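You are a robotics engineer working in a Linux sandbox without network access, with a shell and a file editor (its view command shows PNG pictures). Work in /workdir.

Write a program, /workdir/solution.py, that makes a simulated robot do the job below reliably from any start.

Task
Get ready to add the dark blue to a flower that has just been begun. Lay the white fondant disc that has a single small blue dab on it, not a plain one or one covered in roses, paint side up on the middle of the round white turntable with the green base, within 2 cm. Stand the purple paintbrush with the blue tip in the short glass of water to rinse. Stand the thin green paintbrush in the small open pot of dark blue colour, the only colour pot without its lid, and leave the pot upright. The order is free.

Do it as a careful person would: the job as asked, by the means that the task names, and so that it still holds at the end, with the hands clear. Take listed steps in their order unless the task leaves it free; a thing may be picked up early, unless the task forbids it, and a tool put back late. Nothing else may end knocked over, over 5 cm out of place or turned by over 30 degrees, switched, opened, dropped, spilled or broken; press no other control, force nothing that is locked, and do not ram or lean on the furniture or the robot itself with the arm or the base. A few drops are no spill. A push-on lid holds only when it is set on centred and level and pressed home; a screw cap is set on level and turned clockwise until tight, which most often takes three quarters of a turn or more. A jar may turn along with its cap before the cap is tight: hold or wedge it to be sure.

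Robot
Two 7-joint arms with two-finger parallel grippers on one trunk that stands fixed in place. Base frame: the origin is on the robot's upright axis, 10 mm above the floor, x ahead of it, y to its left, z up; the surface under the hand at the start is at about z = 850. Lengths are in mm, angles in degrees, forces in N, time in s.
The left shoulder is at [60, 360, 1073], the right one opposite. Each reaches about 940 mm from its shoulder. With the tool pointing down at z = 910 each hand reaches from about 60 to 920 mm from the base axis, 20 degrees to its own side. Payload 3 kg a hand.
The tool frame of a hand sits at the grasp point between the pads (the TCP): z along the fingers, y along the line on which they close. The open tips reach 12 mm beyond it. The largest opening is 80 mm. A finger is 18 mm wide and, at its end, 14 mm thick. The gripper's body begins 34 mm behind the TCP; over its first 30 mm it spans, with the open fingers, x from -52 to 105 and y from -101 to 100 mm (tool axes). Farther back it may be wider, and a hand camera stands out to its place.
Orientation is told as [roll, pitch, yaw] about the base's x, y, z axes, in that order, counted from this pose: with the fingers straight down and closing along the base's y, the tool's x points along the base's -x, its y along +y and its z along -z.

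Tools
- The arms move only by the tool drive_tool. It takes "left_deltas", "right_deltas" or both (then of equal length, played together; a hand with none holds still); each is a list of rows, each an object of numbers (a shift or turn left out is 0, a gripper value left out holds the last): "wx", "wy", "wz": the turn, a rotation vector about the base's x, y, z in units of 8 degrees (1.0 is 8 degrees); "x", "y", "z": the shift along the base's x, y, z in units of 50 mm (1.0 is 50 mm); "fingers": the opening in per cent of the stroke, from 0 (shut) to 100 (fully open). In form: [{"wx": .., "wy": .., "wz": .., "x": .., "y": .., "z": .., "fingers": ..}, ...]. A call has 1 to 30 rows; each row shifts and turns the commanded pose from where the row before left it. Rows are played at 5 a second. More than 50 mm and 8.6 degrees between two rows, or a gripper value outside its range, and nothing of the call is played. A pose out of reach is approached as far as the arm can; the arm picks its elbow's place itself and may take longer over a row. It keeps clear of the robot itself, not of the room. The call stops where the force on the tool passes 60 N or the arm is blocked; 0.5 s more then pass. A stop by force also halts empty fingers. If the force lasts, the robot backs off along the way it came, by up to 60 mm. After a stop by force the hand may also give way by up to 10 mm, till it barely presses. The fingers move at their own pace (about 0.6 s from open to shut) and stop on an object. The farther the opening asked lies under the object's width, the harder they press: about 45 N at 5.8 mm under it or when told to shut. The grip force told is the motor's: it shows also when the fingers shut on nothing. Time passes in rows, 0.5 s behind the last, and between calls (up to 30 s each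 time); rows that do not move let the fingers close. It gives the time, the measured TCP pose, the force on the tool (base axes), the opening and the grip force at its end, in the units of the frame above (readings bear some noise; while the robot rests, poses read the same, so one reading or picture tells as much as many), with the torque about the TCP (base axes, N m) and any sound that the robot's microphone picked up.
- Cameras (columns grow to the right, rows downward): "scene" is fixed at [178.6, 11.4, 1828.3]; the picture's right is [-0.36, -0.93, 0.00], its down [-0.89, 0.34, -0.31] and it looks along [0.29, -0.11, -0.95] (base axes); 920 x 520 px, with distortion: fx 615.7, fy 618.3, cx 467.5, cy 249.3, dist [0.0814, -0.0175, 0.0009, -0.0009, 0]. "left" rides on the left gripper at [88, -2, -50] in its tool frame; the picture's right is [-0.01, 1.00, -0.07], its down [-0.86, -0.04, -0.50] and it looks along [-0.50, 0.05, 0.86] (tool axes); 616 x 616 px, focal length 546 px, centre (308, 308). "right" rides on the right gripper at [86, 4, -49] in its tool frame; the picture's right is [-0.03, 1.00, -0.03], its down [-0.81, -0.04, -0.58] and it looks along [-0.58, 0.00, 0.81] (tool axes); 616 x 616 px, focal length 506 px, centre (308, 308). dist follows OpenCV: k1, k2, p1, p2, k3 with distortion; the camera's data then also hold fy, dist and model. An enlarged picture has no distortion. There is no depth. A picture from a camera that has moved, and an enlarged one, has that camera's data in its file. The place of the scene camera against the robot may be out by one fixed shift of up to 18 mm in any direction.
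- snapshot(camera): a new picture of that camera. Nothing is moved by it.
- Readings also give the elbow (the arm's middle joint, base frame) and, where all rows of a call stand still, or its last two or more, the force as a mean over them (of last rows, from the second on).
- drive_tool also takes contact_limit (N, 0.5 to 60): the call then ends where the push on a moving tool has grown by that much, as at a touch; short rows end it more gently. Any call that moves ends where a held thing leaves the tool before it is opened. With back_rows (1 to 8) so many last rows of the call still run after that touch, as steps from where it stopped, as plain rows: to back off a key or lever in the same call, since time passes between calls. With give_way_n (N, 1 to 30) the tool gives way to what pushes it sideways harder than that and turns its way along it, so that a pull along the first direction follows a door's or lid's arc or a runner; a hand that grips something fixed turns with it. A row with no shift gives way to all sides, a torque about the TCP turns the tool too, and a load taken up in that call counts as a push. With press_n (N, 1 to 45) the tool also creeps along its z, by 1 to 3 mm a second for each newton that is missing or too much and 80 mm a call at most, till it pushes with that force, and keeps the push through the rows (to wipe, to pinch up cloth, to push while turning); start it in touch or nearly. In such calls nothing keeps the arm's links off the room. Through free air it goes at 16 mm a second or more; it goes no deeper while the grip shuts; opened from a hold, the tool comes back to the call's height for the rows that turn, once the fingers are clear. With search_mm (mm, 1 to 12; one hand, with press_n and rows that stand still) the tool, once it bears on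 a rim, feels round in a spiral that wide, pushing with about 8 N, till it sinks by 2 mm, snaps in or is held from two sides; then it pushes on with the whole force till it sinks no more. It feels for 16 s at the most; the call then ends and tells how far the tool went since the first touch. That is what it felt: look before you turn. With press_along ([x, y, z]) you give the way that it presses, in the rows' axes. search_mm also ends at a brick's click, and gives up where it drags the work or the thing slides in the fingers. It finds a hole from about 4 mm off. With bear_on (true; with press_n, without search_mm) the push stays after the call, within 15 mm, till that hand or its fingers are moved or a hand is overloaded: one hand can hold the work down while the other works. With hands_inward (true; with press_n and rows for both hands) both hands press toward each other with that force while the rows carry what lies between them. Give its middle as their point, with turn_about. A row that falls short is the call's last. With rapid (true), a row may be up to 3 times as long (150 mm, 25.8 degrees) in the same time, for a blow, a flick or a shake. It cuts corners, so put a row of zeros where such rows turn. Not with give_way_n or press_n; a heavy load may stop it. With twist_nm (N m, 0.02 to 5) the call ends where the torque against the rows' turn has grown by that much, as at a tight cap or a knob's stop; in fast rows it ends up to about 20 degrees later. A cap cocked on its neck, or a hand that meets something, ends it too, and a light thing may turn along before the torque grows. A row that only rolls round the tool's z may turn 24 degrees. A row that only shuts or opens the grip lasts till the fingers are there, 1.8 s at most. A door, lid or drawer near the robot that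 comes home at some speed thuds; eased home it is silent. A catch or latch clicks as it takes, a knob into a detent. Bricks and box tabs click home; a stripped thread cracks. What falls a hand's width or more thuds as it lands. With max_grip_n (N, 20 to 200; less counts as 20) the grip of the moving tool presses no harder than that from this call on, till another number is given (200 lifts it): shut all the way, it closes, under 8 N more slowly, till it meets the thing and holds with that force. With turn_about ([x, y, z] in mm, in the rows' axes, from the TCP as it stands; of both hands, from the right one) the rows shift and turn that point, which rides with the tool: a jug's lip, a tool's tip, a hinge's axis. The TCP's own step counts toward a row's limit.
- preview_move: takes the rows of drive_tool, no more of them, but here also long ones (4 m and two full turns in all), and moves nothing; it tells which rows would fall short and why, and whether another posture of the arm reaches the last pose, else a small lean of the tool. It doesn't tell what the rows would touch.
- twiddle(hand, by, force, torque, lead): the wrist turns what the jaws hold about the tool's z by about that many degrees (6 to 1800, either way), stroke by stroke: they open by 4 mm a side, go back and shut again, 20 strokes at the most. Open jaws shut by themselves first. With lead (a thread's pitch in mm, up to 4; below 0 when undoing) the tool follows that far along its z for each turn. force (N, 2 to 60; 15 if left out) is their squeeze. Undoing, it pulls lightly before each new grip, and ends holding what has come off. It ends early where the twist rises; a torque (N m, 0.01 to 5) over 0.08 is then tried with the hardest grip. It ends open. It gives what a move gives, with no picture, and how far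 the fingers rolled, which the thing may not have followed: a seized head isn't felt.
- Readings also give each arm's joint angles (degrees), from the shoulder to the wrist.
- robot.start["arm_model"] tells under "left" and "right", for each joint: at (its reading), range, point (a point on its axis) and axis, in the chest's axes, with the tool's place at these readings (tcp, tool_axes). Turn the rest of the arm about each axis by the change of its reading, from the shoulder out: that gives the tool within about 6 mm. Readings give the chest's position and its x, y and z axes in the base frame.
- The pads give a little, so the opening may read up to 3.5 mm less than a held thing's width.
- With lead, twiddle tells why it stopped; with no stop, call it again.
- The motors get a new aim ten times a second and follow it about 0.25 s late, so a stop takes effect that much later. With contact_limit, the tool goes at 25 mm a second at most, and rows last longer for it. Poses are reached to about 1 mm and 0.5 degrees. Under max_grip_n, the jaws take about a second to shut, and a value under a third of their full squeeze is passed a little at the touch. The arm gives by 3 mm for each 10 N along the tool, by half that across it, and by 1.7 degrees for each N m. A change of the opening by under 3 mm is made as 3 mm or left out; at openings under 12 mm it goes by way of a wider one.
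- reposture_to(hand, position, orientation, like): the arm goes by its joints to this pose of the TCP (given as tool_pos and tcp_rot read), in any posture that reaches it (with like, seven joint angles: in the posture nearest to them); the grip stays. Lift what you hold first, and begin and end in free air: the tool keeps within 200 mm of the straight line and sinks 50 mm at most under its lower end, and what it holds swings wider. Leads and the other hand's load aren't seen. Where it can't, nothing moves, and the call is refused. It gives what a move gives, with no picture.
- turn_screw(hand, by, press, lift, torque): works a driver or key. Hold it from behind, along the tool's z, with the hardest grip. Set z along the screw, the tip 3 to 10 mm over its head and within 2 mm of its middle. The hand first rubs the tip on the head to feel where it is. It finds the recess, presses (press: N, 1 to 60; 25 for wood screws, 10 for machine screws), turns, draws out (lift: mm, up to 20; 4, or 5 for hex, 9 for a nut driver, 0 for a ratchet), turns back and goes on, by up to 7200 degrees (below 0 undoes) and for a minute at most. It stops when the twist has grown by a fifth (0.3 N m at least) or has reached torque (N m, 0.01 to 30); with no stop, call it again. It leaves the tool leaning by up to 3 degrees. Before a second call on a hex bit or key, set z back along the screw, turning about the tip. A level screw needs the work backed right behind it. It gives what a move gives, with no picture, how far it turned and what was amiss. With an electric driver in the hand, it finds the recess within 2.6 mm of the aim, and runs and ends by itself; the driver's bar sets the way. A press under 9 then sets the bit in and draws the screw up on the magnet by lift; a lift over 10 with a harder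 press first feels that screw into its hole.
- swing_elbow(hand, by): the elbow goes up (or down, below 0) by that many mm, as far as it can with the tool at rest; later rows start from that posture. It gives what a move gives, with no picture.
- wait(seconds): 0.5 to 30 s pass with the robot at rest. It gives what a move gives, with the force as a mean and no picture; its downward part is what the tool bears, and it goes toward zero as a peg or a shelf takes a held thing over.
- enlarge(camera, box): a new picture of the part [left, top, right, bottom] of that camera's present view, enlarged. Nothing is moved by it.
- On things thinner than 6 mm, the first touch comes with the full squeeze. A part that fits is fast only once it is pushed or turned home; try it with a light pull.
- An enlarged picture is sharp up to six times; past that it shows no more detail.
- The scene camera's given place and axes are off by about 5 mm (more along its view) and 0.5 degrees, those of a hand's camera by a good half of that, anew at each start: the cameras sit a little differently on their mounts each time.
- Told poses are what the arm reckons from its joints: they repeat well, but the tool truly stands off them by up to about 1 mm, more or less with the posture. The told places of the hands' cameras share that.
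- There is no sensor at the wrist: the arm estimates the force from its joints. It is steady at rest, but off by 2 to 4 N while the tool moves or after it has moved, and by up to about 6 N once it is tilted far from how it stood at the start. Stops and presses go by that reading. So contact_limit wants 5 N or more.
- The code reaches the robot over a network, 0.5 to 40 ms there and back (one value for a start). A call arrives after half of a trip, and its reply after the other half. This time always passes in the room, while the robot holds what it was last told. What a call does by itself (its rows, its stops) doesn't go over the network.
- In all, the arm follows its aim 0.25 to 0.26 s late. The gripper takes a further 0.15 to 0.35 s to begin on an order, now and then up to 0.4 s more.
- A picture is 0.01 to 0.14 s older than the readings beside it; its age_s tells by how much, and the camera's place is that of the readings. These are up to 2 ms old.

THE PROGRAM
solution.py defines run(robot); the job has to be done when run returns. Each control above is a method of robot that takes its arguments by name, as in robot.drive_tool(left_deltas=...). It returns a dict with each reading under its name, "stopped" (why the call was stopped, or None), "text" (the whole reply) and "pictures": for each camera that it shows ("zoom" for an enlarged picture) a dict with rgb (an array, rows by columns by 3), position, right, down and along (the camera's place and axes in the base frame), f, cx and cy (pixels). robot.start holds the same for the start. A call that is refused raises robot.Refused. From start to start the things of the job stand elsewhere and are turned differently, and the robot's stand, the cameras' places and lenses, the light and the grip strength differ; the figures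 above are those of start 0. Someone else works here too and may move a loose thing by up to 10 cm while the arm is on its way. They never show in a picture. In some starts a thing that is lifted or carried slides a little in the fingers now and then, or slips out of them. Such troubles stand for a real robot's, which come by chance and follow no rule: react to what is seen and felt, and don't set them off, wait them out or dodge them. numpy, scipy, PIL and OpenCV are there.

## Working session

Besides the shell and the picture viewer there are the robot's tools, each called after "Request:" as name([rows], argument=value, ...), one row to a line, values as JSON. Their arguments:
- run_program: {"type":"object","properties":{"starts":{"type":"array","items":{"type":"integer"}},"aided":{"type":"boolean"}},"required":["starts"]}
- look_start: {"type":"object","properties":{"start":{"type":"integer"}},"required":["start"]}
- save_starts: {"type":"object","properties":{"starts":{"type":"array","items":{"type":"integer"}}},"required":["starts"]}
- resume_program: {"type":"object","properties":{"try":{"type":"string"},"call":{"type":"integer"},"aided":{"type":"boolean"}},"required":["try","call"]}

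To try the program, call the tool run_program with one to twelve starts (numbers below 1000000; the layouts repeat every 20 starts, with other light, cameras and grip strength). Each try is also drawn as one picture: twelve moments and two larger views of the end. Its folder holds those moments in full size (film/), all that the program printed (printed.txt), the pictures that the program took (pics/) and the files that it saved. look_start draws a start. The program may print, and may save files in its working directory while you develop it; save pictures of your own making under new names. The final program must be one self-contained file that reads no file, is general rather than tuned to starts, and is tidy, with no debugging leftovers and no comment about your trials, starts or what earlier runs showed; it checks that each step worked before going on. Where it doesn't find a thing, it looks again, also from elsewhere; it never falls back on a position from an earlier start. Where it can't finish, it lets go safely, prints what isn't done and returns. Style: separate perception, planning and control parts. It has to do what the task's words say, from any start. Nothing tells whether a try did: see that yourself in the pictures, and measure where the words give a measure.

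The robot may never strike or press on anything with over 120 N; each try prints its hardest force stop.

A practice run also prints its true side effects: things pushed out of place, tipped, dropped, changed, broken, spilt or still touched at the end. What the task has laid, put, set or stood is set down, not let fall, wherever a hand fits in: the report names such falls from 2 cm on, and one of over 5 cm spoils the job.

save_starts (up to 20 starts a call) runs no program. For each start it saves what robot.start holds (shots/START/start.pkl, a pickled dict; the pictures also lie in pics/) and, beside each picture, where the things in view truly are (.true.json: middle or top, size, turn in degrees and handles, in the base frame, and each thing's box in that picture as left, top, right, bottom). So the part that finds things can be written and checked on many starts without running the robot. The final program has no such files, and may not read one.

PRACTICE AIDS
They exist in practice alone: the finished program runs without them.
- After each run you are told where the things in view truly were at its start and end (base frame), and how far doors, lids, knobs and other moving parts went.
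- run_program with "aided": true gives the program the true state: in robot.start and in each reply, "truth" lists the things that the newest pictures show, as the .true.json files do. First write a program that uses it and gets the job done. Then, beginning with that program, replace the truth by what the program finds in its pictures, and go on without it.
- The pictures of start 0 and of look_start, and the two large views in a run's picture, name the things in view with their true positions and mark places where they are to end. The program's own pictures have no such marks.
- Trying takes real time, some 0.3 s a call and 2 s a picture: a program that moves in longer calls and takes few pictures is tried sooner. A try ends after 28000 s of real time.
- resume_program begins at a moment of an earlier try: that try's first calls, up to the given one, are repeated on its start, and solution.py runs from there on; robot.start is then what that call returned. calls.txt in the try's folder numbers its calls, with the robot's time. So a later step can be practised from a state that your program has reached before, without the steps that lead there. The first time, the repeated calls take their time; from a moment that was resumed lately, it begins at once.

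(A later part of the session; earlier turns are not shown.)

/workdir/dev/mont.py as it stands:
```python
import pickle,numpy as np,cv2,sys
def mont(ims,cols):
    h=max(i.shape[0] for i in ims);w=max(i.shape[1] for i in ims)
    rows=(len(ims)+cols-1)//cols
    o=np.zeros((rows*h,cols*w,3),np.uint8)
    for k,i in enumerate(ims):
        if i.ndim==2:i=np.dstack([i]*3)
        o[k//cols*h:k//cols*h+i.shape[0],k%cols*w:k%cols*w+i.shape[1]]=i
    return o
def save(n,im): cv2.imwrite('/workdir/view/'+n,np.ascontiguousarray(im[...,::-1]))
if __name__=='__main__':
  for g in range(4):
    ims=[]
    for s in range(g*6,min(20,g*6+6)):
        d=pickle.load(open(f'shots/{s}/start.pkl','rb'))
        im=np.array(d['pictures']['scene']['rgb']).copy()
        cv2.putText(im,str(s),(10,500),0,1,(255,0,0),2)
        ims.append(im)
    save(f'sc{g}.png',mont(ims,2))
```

View /workdir/view/sc0.png

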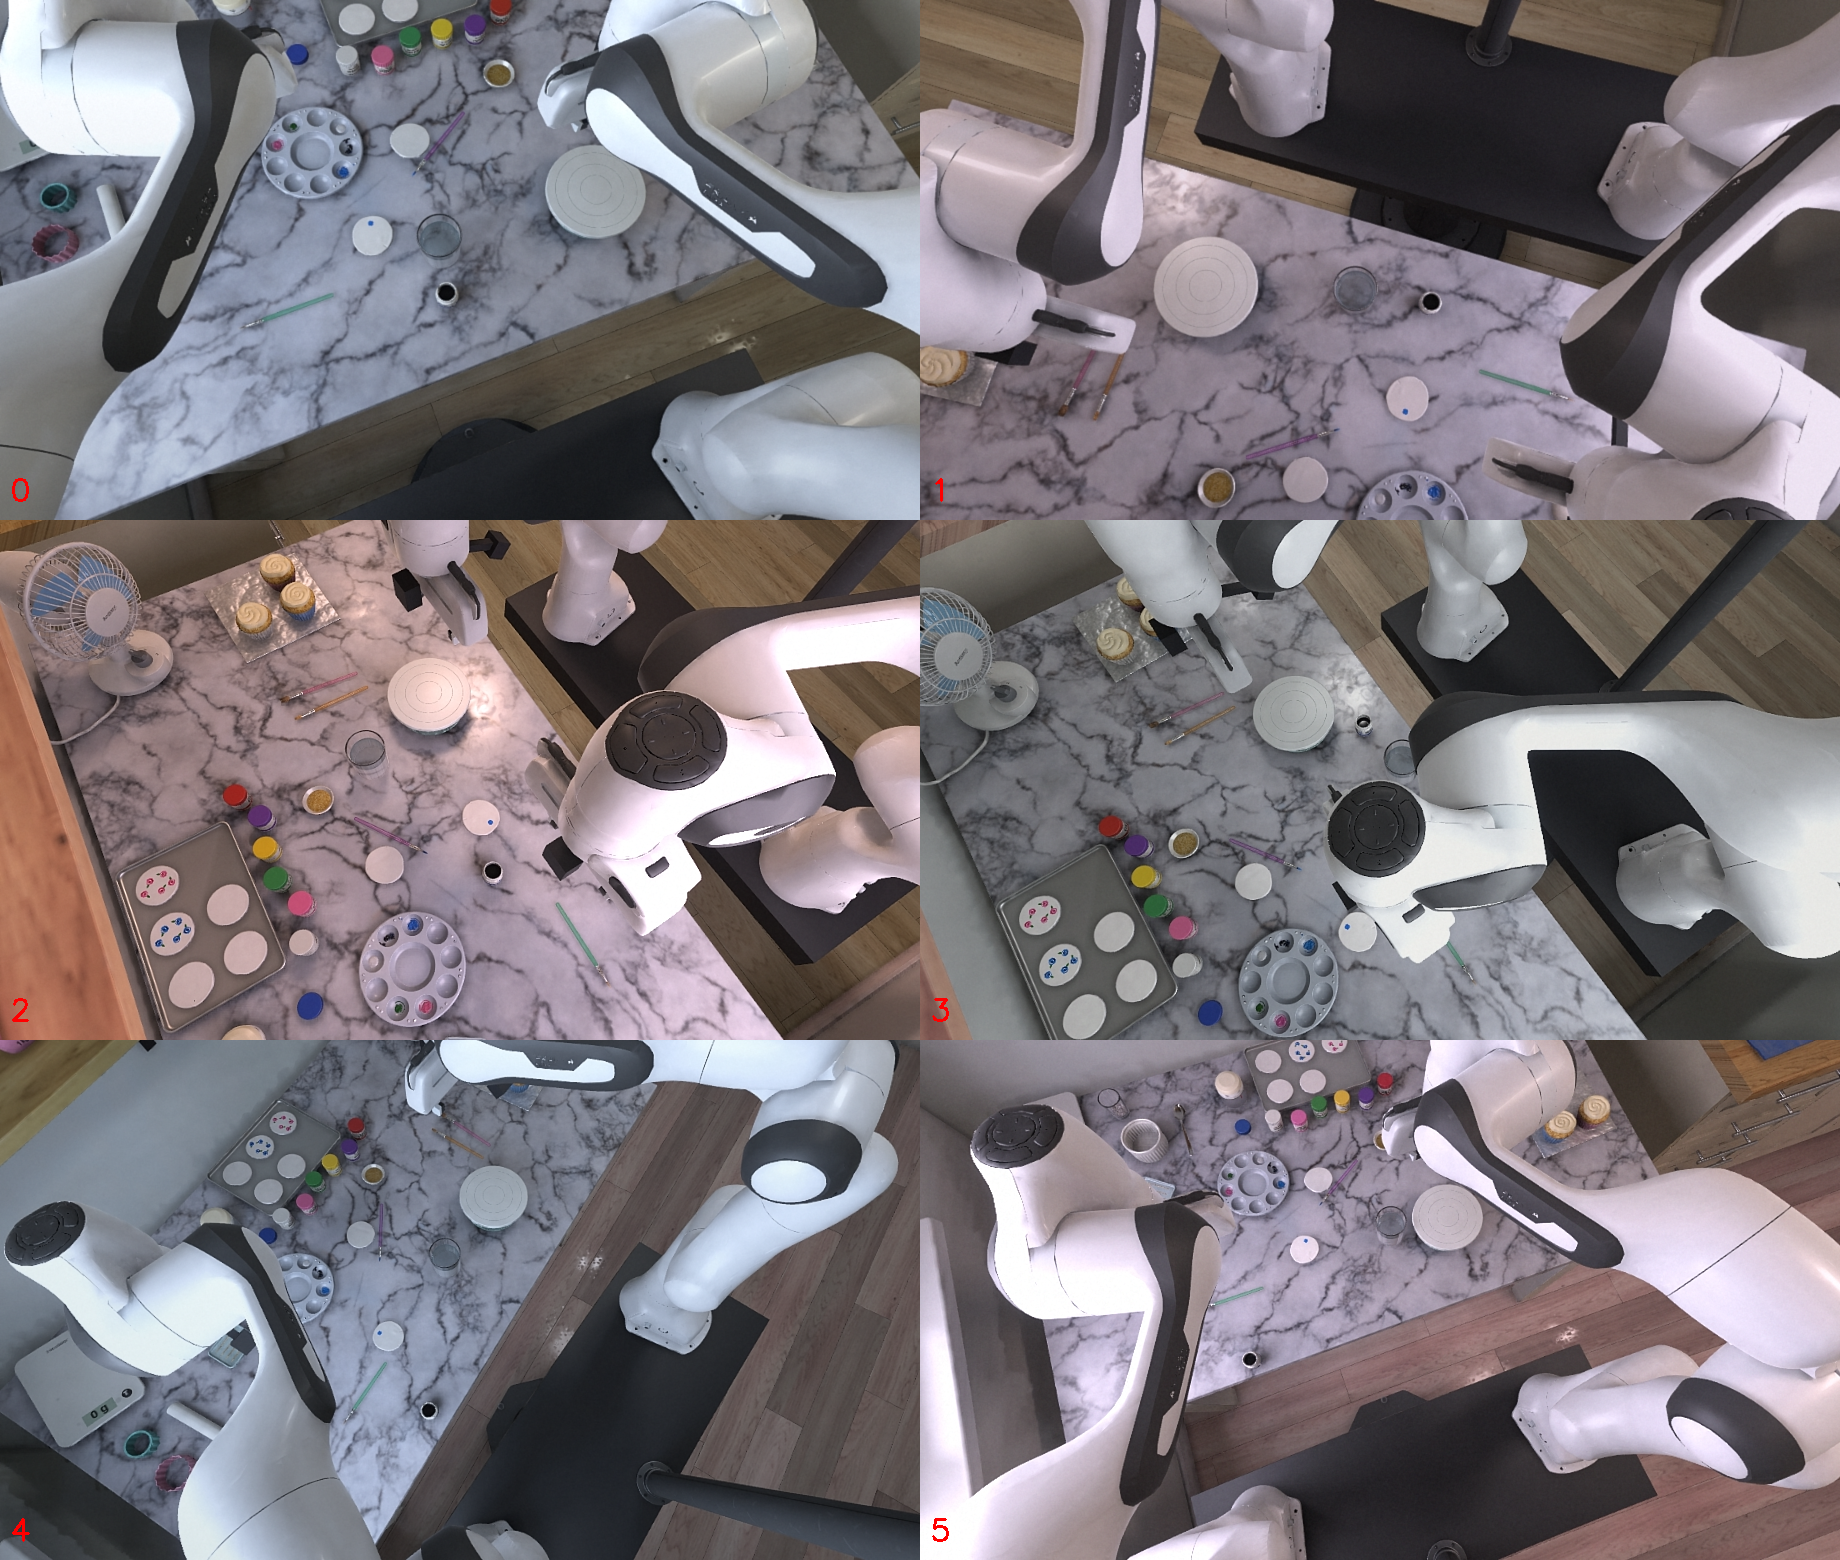

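View /workdir/view/sc1.png

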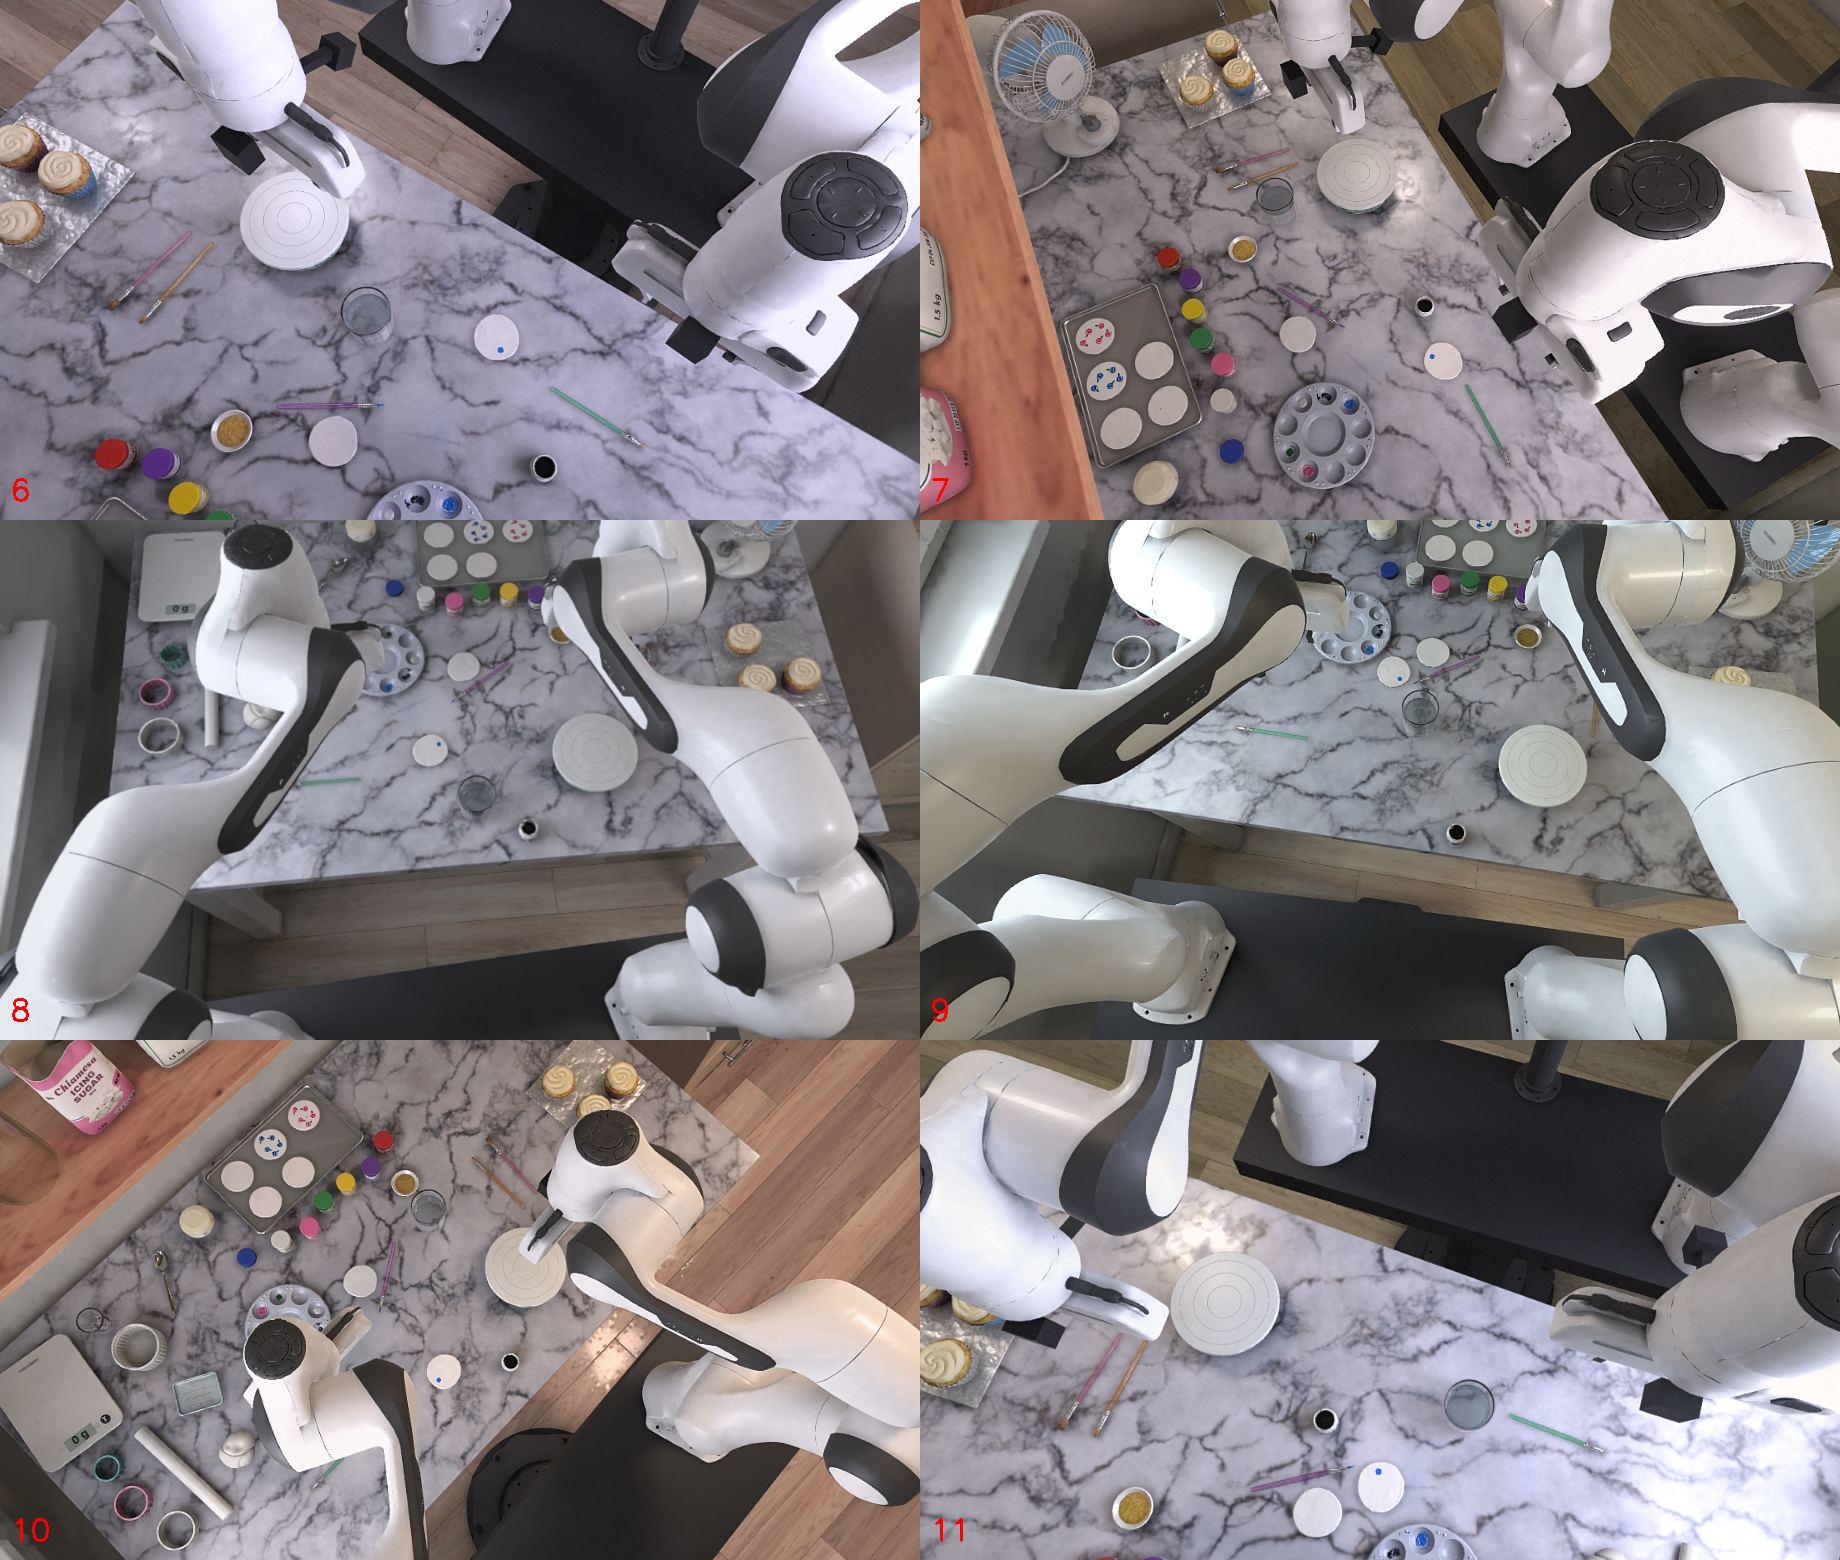

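View /workdir/view/sc2.png

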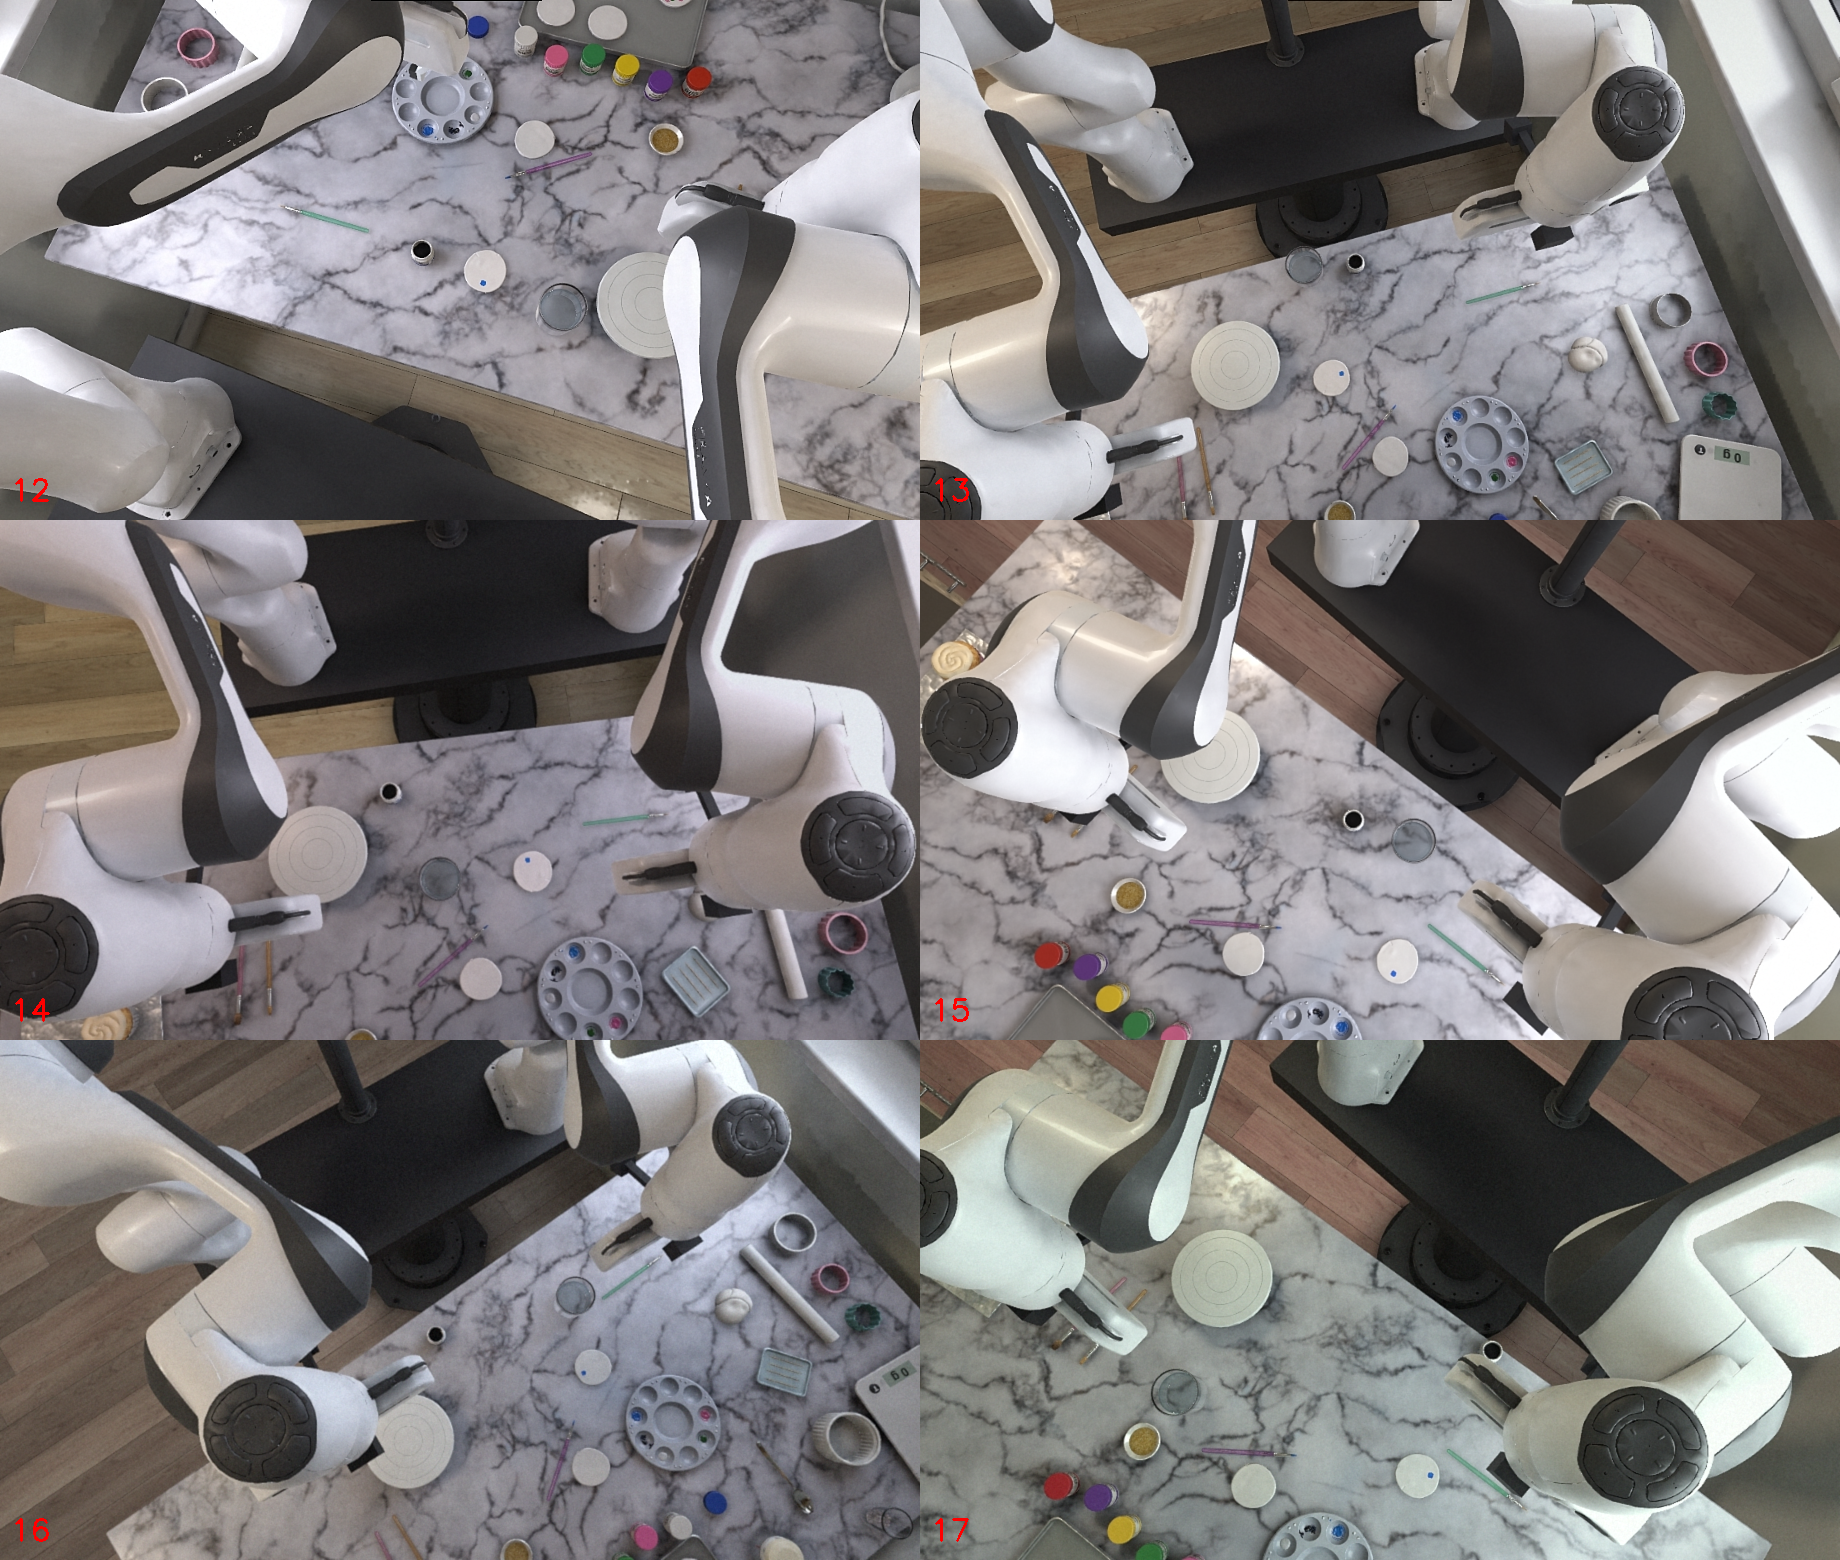

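```bash
cd /workdir; python3 -c "
import json,pickle
names=set()
for s in range(20):
    t=json.load(open(f'shots/{s}/pics/000_scene.true.json'))['things']
    d=pickle.load(open(f'shots/{s}/start.pkl','rb'))
    T={x['name']:x for x in t}; names|=set(T)
    o=f'{s:2d} '
    for n in ['part-painted topper','purple paintbrush','water glass','green liner brush','gel colour pot']:
        if n in T:
            x=T[n]; o+=f\"{n[:4]} {[int(v) for v in x['centre']]} {[int(v) for v in x['size']]} {int(x['yaw']) if 'brush' in n else ''}| \"
        else: o+=n[:4]+' none |'
    o+=str(T.get('turntable top',{}).get('top'))
    print(o.replace(', ',','))
    print('      ',d['left_tool_pos'],d['right_tool_pos'],d['pictures']['scene']['position'],d['pictures']['scene']['f'],d['pictures']['left']['f'],d['pictures']['right']['f'])
print(names)
"
```

```text
 0 part [546,40,853] [68,70,4] | purp [664,-121,854] [8,8,150] -57| wate [481,-58,890] [70,68,80] | gree [474,205,854] [8,8,152] -90| gel  [404,-39,868] [35,35,36] | [472.0,-321.0,900.0]
       [601.0, 147.7, 1196.5] [471.3, -287.7, 1173.9] [ 178.6   11.4 1828.3] 615.7 546.5 505.6
 1 part [529,24,854] [68,70,4] | purp [643,-129,856] [8,8,150] -57| wate [393,-102,892] [70,68,80] | gree [456,197,856] [8,8,152] -91| gel  [374,17,870] [35,35,36] | [450.0,-329.0,902.0]
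       [553.7, 180.4, 1197.5] [545.7, -387.9, 1178.9] [ 521.6  -49.9 1866.1] 616.8 471.6 521.1
 2 part [540,-24,855] [68,70,4] | purp [695,-81,856] [8,8,150] -59| wate [657,-221,892] [70,68,80] | gree [517,251,856] [8,8,152] -92| gel  [580,76,870] [35,35,36] | [496.0,-275.0,902.0]
       [531.7, 167.0, 1202.8] [488.0, -220.7, 1184.4] [ 723.1  238.6 1802.1] 538.4 496.1 505.3
 3 part [606,120,857] [68,70,4] | purp [678,-92,859] [8,8,150] -56| wate [371,-92,895] [70,68,80] | gree [481,229,859] [8,8,152] -89| gel  [384,-211,873] [35,35,36] | [490.0,-297.0,905.0]
       [539.1, 106.2, 1190.1] [560.1, -285.7, 1200.0] [ 578.1  181.  1836.4] 517.0 472.1 523.7
 4 part [498,109,866] [68,70,4] | purp [675,-76,868] [8,8,150] -52| wate [495,-101,904] [70,68,80] | gree [458,232,868] [8,8,152] -85| gel  [323,181,882] [35,35,36] | [501.0,-292.0,914.0]
       [626.0, 250.4, 1171.8] [585.7, -279.0, 1196.7] [ 206.4  172.1 1853.7] 447.4 459.1 509.6
 5 part [590,62,864] [68,70,4] | purp [723,-71,866] [8,8,150] -57| wate [555,-141,902] [70,68,80] | gree [535,256,866] [8,8,152] -91| gel  [382,248,880] [35,35,36] | [530.0,-270.0,912.0]
       [496.4, 225.0, 1241.8] [538.8, -215.3, 1218.7] [ 184.7   34.5 1865.8] 445.8 468.0 497.9
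 6 part [511,113,870] [68,70,4] | purp [735,-11,871] [8,8,150] -51| wate [610,-42,907] [70,68,80] | gree [515,295,871] [8,8,152] -85| gel  [618,273,885] [35,35,36] | [564.0,-229.0,917.0]
       [441.3, 297.2, 1165.6] [568.1, -128.7, 1225.3] [ 727.   225.9 1838.1] 663.0 481.6 517.6
 7 part [498,47,863] [68,70,4] | purp [664,-155,865] [8,8,150] -59| wate [630,-362,901] [70,68,80] | gree [488,178,865] [8,8,152] -93| gel  [837,-299,879] [35,35,36] | [464.0,-348.0,911.0]
       [473.9, 105.1, 1249.2] [516.4, -335.5, 1169.0] [ 706.4  167.6 1824.4] 536.6 460.7 562.1
 8 part [558,-5,854] [68,70,4] | purp [694,-123,856] [8,8,150] -60| wate [429,-78,892] [70,68,80] | gree [521,212,856] [8,8,152] -93| gel  [365,-166,870] [35,35,36] | [493.0,-314.0,902.0]
       [513.0, 140.1, 1250.8] [565.2, -291.1, 1222.1] [  -2.4   -9.8 2145. ] 705.3 516.9 555.9
 9 part [625,20,872] [68,70,4] | purp [641,-86,873] [8,8,150] -59| wate [517,-44,909] [70,68,80] | gree [461,245,873] [8,8,152] -92| gel  [834,-287,887] [35,35,36] | [443.0,-280.0,919.0]
       [490.0, 157.8, 1200.5] [571.6, -272.1, 1174.9] [  98.2  -63.8 1853.5] 525.7 505.1 531.0
10 part [454,-67,855] [68,70,4] | purp [667,-133,857] [8,8,150] -60| wate [685,-283,893] [70,68,80] | gree [493,201,857] [8,8,152] -93| gel  [367,-164,871] [35,35,36] | [467.0,-324.0,903.0]
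       [569.1, 69.5, 1189.5] [442.2, -341.3, 1244.8] [ 350.6    2.8 2256.7] 705.3 510.3 462.0
11 part [632,-49,853] [68,70,4] | purp [654,-158,855] [8,8,150] -60| wate [491,36,891] [70,68,80] | gree [481,176,855] [8,8,152] -93| gel  [845,-363,869] [35,35,36] | [453.0,-350.0,901.0]
       [459.5, 157.9, 1251.0] [556.2, -384.1, 1184.7] [ 633.6  -32.1 1850.1] 660.0 459.6 481.8
12 part [451,-14,867] [68,70,4] | purp [655,-46,869] [8,8,150] -52| wate [424,-141,905] [70,68,80] | gree [436,261,869] [8,8,152] -85| gel  [439,88,883] [35,35,36] | [483.0,-263.0,915.0]
       [544.4, 159.8, 1229.7] [457.8, -272.5, 1236.8] [ 209.7  -74.3 1850.5] 634.3 484.3 462.1
13 part [604,-71,856] [68,70,4] | purp [725,-27,858] [8,8,150] -56| wate [394,-68,894] [70,68,80] | gree [528,294,858] [8,8,152] -89| gel  [403,27,872] [35,35,36] | [538.0,-232.0,904.0]
       [470.5, 234.4, 1228.4] [625.4, -309.4, 1237.7] [ 605.4  -18.7 1891.6] 532.9 508.2 490.5
14 part [582,38,859] [68,70,4] | purp [696,-116,861] [8,8,150] -59| wate [571,-116,897] [70,68,80] | gree [519,216,861] [8,8,152] -92| gel  [410,-182,875] [35,35,36] | [497.0,-310.0,907.0]
       [611.7, 181.5, 1197.3] [595.4, -319.9, 1220.9] [ 604.3  -62.7 1864.4] 570.7 556.2 559.7
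15 part [582,219,854] [68,70,4] | purp [715,-16,855] [8,8,150] -53| wate [426,110,892] [70,68,80] | gree [501,294,855] [8,8,152] -86| gel  [929,-195,870] [35,35,36] | [539.0,-230.0,902.0]
       [465.2, 273.3, 1241.9] [626.2, -188.1, 1156.5] [ 525.3   94.9 1869.4] 596.1 508.9 454.5
16 part [623,94,869] [68,70,4] | purp [731,-51,870] [8,8,150] -53| wate [496,125,906] [70,68,80] | gree [519,260,870] [8,8,152] -86| gel  [416,-126,884] [35,35,36] | [554.0,-265.0,916.0]
       [491.5, 200.5, 1160.1] [500.9, -255.2, 1242.7] [ 558.1 -136.2 1874.1] 525.4 521.1 547.5
17 part [551,231,853] [68,70,4] | purp [705,12,855] [8,8,150] -51| wate [706,-124,891] [70,68,80] | gree [483,316,855] [8,8,152] -84| gel  [923,-162,869] [35,35,36] | [534.0,-208.0,901.0]
       [452.8, 244.6, 1223.6] [650.6, -211.4, 1187.5] [ 551.2  115.8 1889.7] 628.2 462.9 545.7
18 part [549,3,871] [68,70,4] | purp [665,-102,872] [8,8,150] -60| wate [644,-293,908] [70,68,80] | gree [496,234,872] [8,8,152] -94| gel  [347,-182,886] [35,35,36] | [461.0,-290.0,918.0]
       [561.5, 69.1, 1247.1] [426.2, -311.5, 1204.1] [ 862.   189.  2196.1] 719.5 488.6 449.6
19 part [568,-171,854] [68,70,4] | purp [696,-143,855] [8,8,150] -60| wate [685,-386,891] [70,68,80] | gree [524,192,855] [8,8,152] -93| gel  [562,6,869] [35,35,36] | [494.0,-333.0,901.0]
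       [333.5, 40.0, 1162.5] [410.0, -311.6, 1227.4] [ 535.5   60.9 1912.4] 434.3 463.0 502.2
{'plain topper', 'red lid', 'orange wash brush', 'fondant lump', 'purple lid', 'white lid', 'green liner brush', 'gold dust pan', 'yellow lid', 'icing turntable', 'cupcake', 'purple paintbrush', 'cocktail stick', 'fondant rolling pin', 'stick dish', 'pink lid', 'turntable plate', 'pink dusting brush', 'part-painted topper', 'paint palette', 'gel colour pot', 'turntable top', 'water glass'}
```

```bash
cd /workdir; python3 -c "
import json,pickle
for s in [7,17]:
    t=json.load(open(f'shots/{s}/pics/000_scene.true.json'))['things']
    for x in t: print(s,x['name'],x.get('centre'),x.get('size'),x.get('foot_top_z'))
for s in range(20):
    t=json.load(open(f'shots/{s}/pics/000_scene.true.json'))['things']
    print(s,[x['centre'] for x in t if x['name']=='gel colour pot'][0])
"
cd dev; python3 -c "
from mont import *
ims=[]
for s in [1,2,4,6,9,19]:
    d=pickle.load(open(f'../shots/{s}/start.pkl','rb'))
    ims.append(np.array(d['pictures']['left' if s in (6,19,9) else 'right']['rgb']))
save('h.png',mont(ims,3))
"
```

```text
7 part-painted topper [498.0, 47.0, 863.0] [68.0, 70.0, 4.0] [861.0, 865.0]
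7 turntable top None [110.0, 110.0] None
7 purple paintbrush [664.0, -155.0, 865.0] [8.0, 8.0, 150.0] [860.0, 869.0]
7 water glass [630.0, -362.0, 901.0] [70.0, 68.0, 80.0] [861.0, 941.0]
7 green liner brush [488.0, 178.0, 865.0] [8.0, 8.0, 152.0] [860.0, 869.0]
7 gel colour pot [482.0, -51.0, 879.0] [35.0, 35.0, 36.0] [861.0, 897.0]
7 turntable plate [464.0, -348.0, 906.0] None None
7 icing turntable [464.0, -348.0, 880.0] [132.0, 132.0, 38.0] [861.0, 899.0]
7 orange wash brush [626.0, -456.0, 865.0] [8.0, 8.0, 155.0] [860.0, 869.0]
7 pink dusting brush [630.0, -502.0, 865.0] [11.0, 11.0, 159.0] [859.0, 871.0]
7 gold dust pan [728.0, -322.0, 867.0] [56.0, 53.0, 13.0] [861.0, 874.0]
7 plain topper [707.0, -121.0, 863.0] [69.0, 67.0, 4.0] [861.0, 865.0]
7 purple lid [837.0, -299.0, 895.0] [38.0, 38.0, 10.0] [889.0, 900.0]
7 red lid [856.0, -358.0, 895.0] [38.0, 38.0, 10.0] [889.0, 900.0]
7 gel colour pot [837.0, -299.0, 879.0] [35.0, 35.0, 36.0] [861.0, 897.0]
7 yellow lid [852.0, -242.0, 895.0] [38.0, 38.0, 10.0] [889.0, 900.0]
17 part-painted topper [551.0, 231.0, 853.0] [68.0, 70.0, 4.0] [851.0, 855.0]
17 turntable top None [110.0, 110.0] None
17 purple paintbrush [705.0, 12.0, 855.0] [8.0, 8.0, 150.0] [850.0, 859.0]
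17 water glass [706.0, -124.0, 891.0] [70.0, 68.0, 80.0] [851.0, 931.0]
17 green liner brush [483.0, 316.0, 855.0] [8.0, 8.0, 152.0] [850.0, 859.0]
17 gel colour pot [328.0, 190.0, 869.0] [35.0, 35.0, 36.0] [851.0, 887.0]
17 turntable plate [534.0, -208.0, 895.0] None None
17 orange wash brush [710.0, -292.0, 855.0] [8.0, 8.0, 155.0] [850.0, 859.0]
17 pink dusting brush [720.0, -337.0, 855.0] [11.0, 11.0, 159.0] [849.0, 861.0]
17 gold dust pan [803.0, -124.0, 857.0] [56.0, 53.0, 13.0] [851.0, 864.0]
17 purple lid [896.0, -107.0, 885.0] [38.0, 38.0, 10.0] [879.0, 890.0]
17 red lid [923.0, -162.0, 885.0] [38.0, 38.0, 10.0] [879.0, 890.0]
17 gel colour pot [896.0, -107.0, 869.0] [35.0, 35.0, 36.0] [851.0, 887.0]
17 gel colour pot [923.0, -162.0, 869.0] [35.0, 35.0, 36.0] [851.0, 887.0]
17 yellow lid [903.0, -48.0, 885.0] [38.0, 38.0, 10.0] [879.0, 890.0]
17 plain topper [736.0, 52.0, 853.0] [69.0, 67.0, 4.0] [851.0, 855.0]
0 [404.0, -39.0, 868.0]
1 [374.0, 17.0, 870.0]
2 [580.0, 76.0, 870.0]
3 [384.0, -211.0, 873.0]
4 [323.0, 181.0, 882.0]
5 [382.0, 248.0, 880.0]
6 [618.0, 273.0, 885.0]
7 [482.0, -51.0, 879.0]
8 [365.0, -166.0, 870.0]
9 [300.0, -136.0, 887.0]
10 [367.0, -164.0, 871.0]
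11 [570.0, -152.0, 869.0]
12 [439.0, 88.0, 883.0]
13 [403.0, 27.0, 872.0]
14 [410.0, -182.0, 875.0]
15 [462.0, 15.0, 870.0]
16 [416.0, -126.0, 884.0]
17 [328.0, 190.0, 869.0]
18 [347.0, -182.0, 886.0]
19 [562.0, 6.0, 869.0]
```

View /workdir/view/h.png

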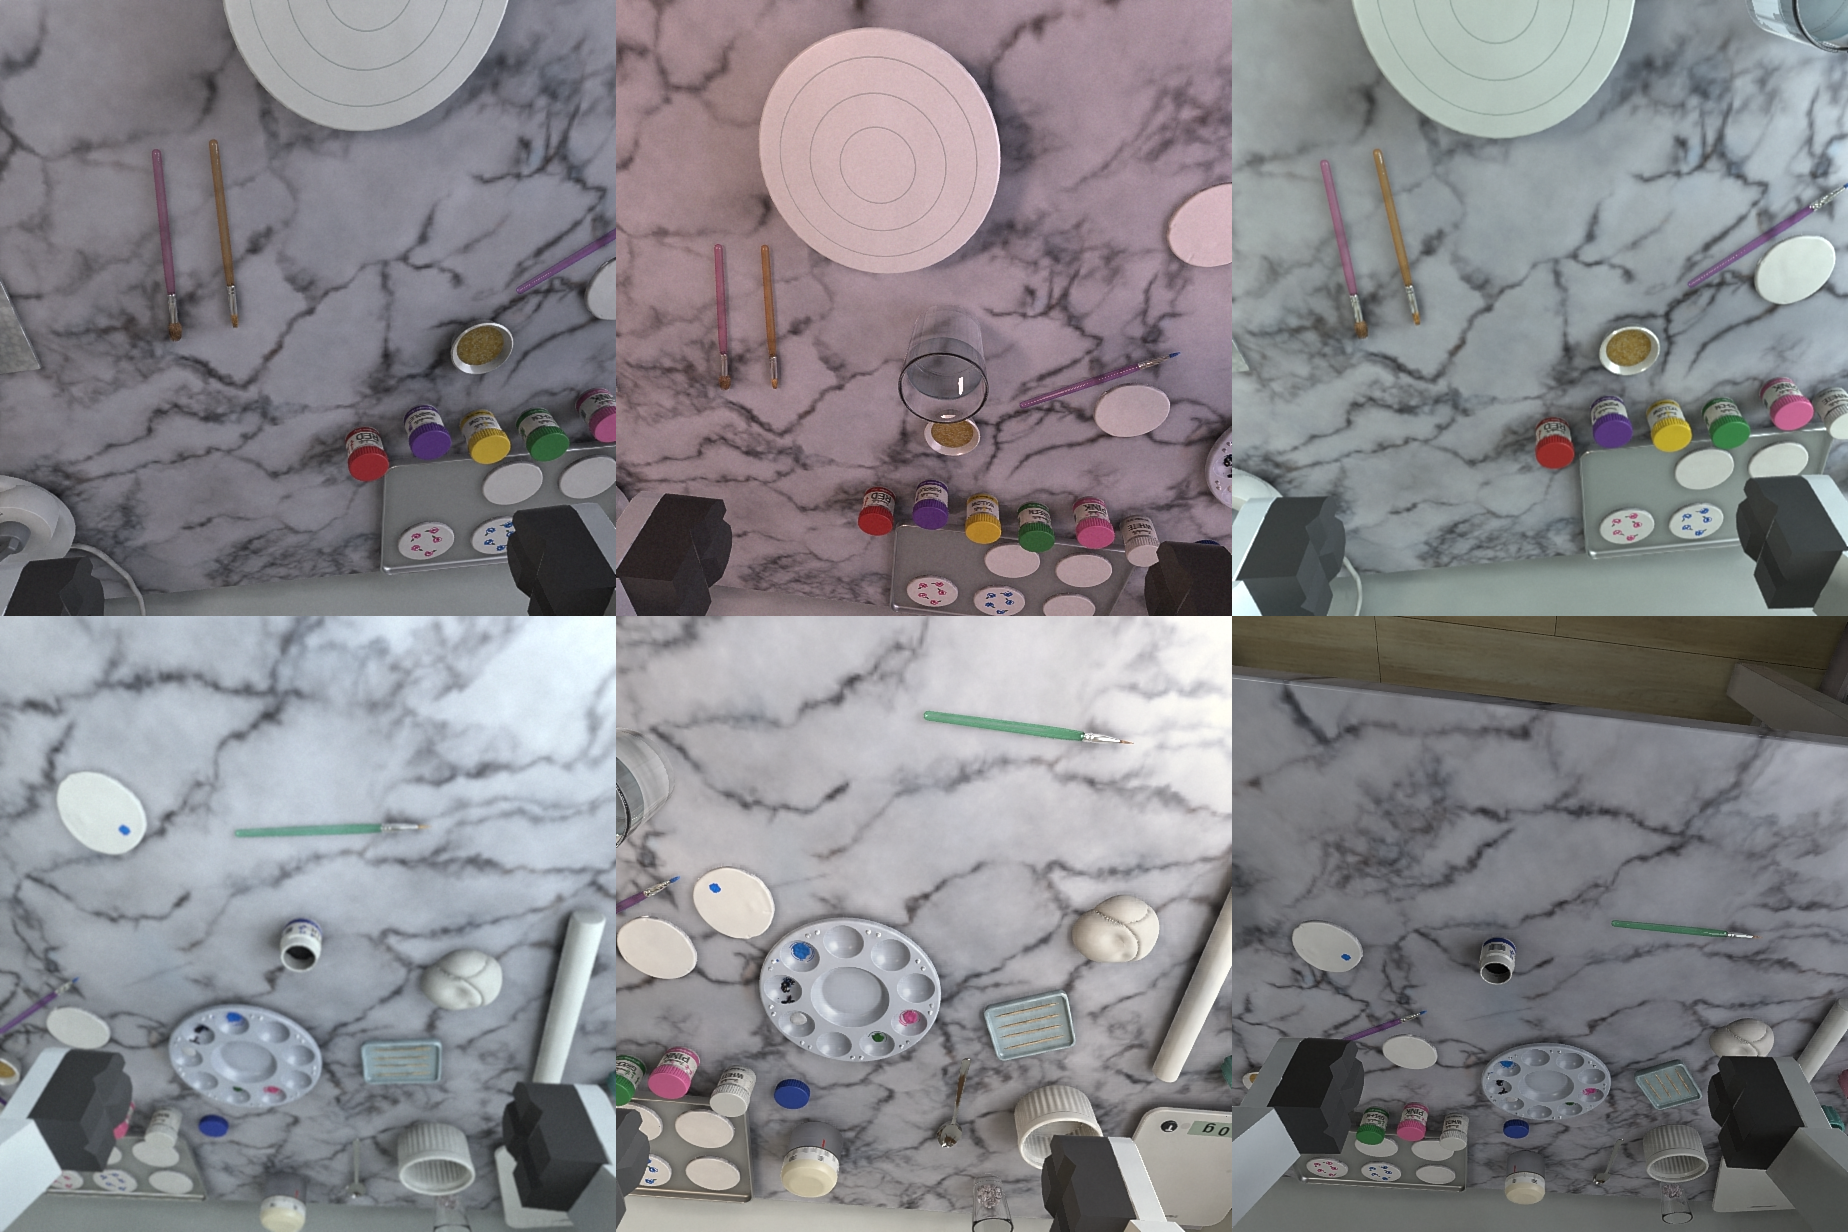

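```bash
cd /workdir; cat > dev/base.py <<'E'
import numpy as np, pickle
from scipy.spatial.transform import Rotation as Rot
DOWN=np.diag([-1.,1.,-1.])
def rpy2R(r): return Rot.from_euler('xyz',r,degrees=True).as_matrix()@DOWN
def R2rpy(R): return Rot.from_matrix(R@DOWN).as_euler('xyz',degrees=True)
class B:
    def __init__(s,robot): s.r=robot; s.last=robot.start; s.n=0
    def pose(s,h): return np.array(s.last[h+'_tool_pos']),rpy2R(s.last[h+'_tcp_rot'])
    def rows(s,h,p,R,step=45,turn=8,fingers=None):
        p0,R0=s.pose(h); d=np.array(p)-p0; w=Rot.from_matrix(R@R0.T).as_rotvec(degrees=True)
        n=int(max(1,np.ceil(np.linalg.norm(d)/step),np.ceil(np.linalg.norm(w)/turn)))
        r=dict(zip(['x','y','z','wx','wy','wz'],map(float,np.r_[d/n/50,w/n/8])))
        if fingers is not None:r['fingers']=fingers
        return [dict(r) for _ in range(n)]
    def go(s,h,p,R,step=45,turn=8,fingers=None,**k):
        rows=s.rows(h,p,R,step,turn,fingers)
        for i in range(0,len(rows),30):
            s.last=s.r.drive_tool(**{h+'_deltas':rows[i:i+30]},**k)
            if s.last['stopped']: print('STOP',s.last['stopped']); break
        s.show(h)
    def show(s,h):
        l=s.last; print(h,l['clock'],l[h+'_tool_pos'],l[h+'_tcp_rot'],l[h+'_joint angles'],'F',l[h+'_contact_force'],'w',l[h+'_gripper_width'],l[h+'_finger_force'])
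    def grip(s,h,mm,n=3,**k):
        s.last=s.r.drive_tool(**{h+'_deltas':[{'fingers':mm/0.8}]+[{}]*n},**k); s.show(h)
    def snap(s,c,box=None):
        r=s.r.snapshot(camera=c) if box is None else s.r.enlarge(camera=c,box=box)
        pickle.dump(r,open(f'snap{s.n:02d}.pkl','wb')); s.n+=1; return r
E
cat dev/base.py > solution.py; cat >> solution.py <<'E'
def run(robot):
    b=B(robot)
    r=robot.drive_tool(left_deltas=[{'z':0.1}]); print(r.keys(), r.get('pictures',{}).keys()); print(r['text']); b.last=r
    r=robot.preview_move(left_deltas=[{'x':10}]); print({k:v for k,v in r.items() if k!='pictures'})
    r=robot.preview_move(left_deltas=[{'x':1}]); print({k:v for k,v in r.items() if k!='pictures'})
    b.go('left',[520,170,1100],rpy2R([0,0,0]))
    b.go('right',[520,-250,1200],rpy2R([0,0,90]))
    b.go('right',[520,-150,1230],rpy2R([0,-55,90]))
    r=b.snap('right'); print(r.keys(), r['text'])
    b.go('left',[520,170,1100],rpy2R([0,0,-45])); b.snap('right')
    b.go('left',[520,170,1100],rpy2R([0,0,-90])); b.snap('right')
    r=b.snap('right',[200,300,420,520]); print({k:(v if k!='rgb' else v.shape) for k,v in r['pictures']['zoom'].items()})
    b.grip('left',8); b.snap('right',[200,300,420,520])
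    b.go('left',[520,170,1100],rpy2R([0,0,-180])); b.snap('right');b.snap('right',[200,300,420,520])
    r=robot.reposture_to(hand='left',position=[520,170,1100],orientation=[0,0,90]); b.last=r; print(r['text']); b.snap('right')
    r=b.snap('scene',[300,200,600,400]); print({k:(v if k!='rgb' else v.shape) for k,v in r['pictures']['zoom'].items()})
    q=np.array(b.last['left_joint angles']); q[0]+=20; q[2]-=20
    r=robot.reposture_to(hand='left',position=[520,170,1100],orientation=[0,0,90],like=list(q)); b.last=r; print(q); b.show('left')
    b.go('left',[520,170,1090],rpy2R([0,0,90]))
    b.go('left',[520,170,1000],rpy2R([0,0,90]),step=5)
E
```

```text
(no output)
```

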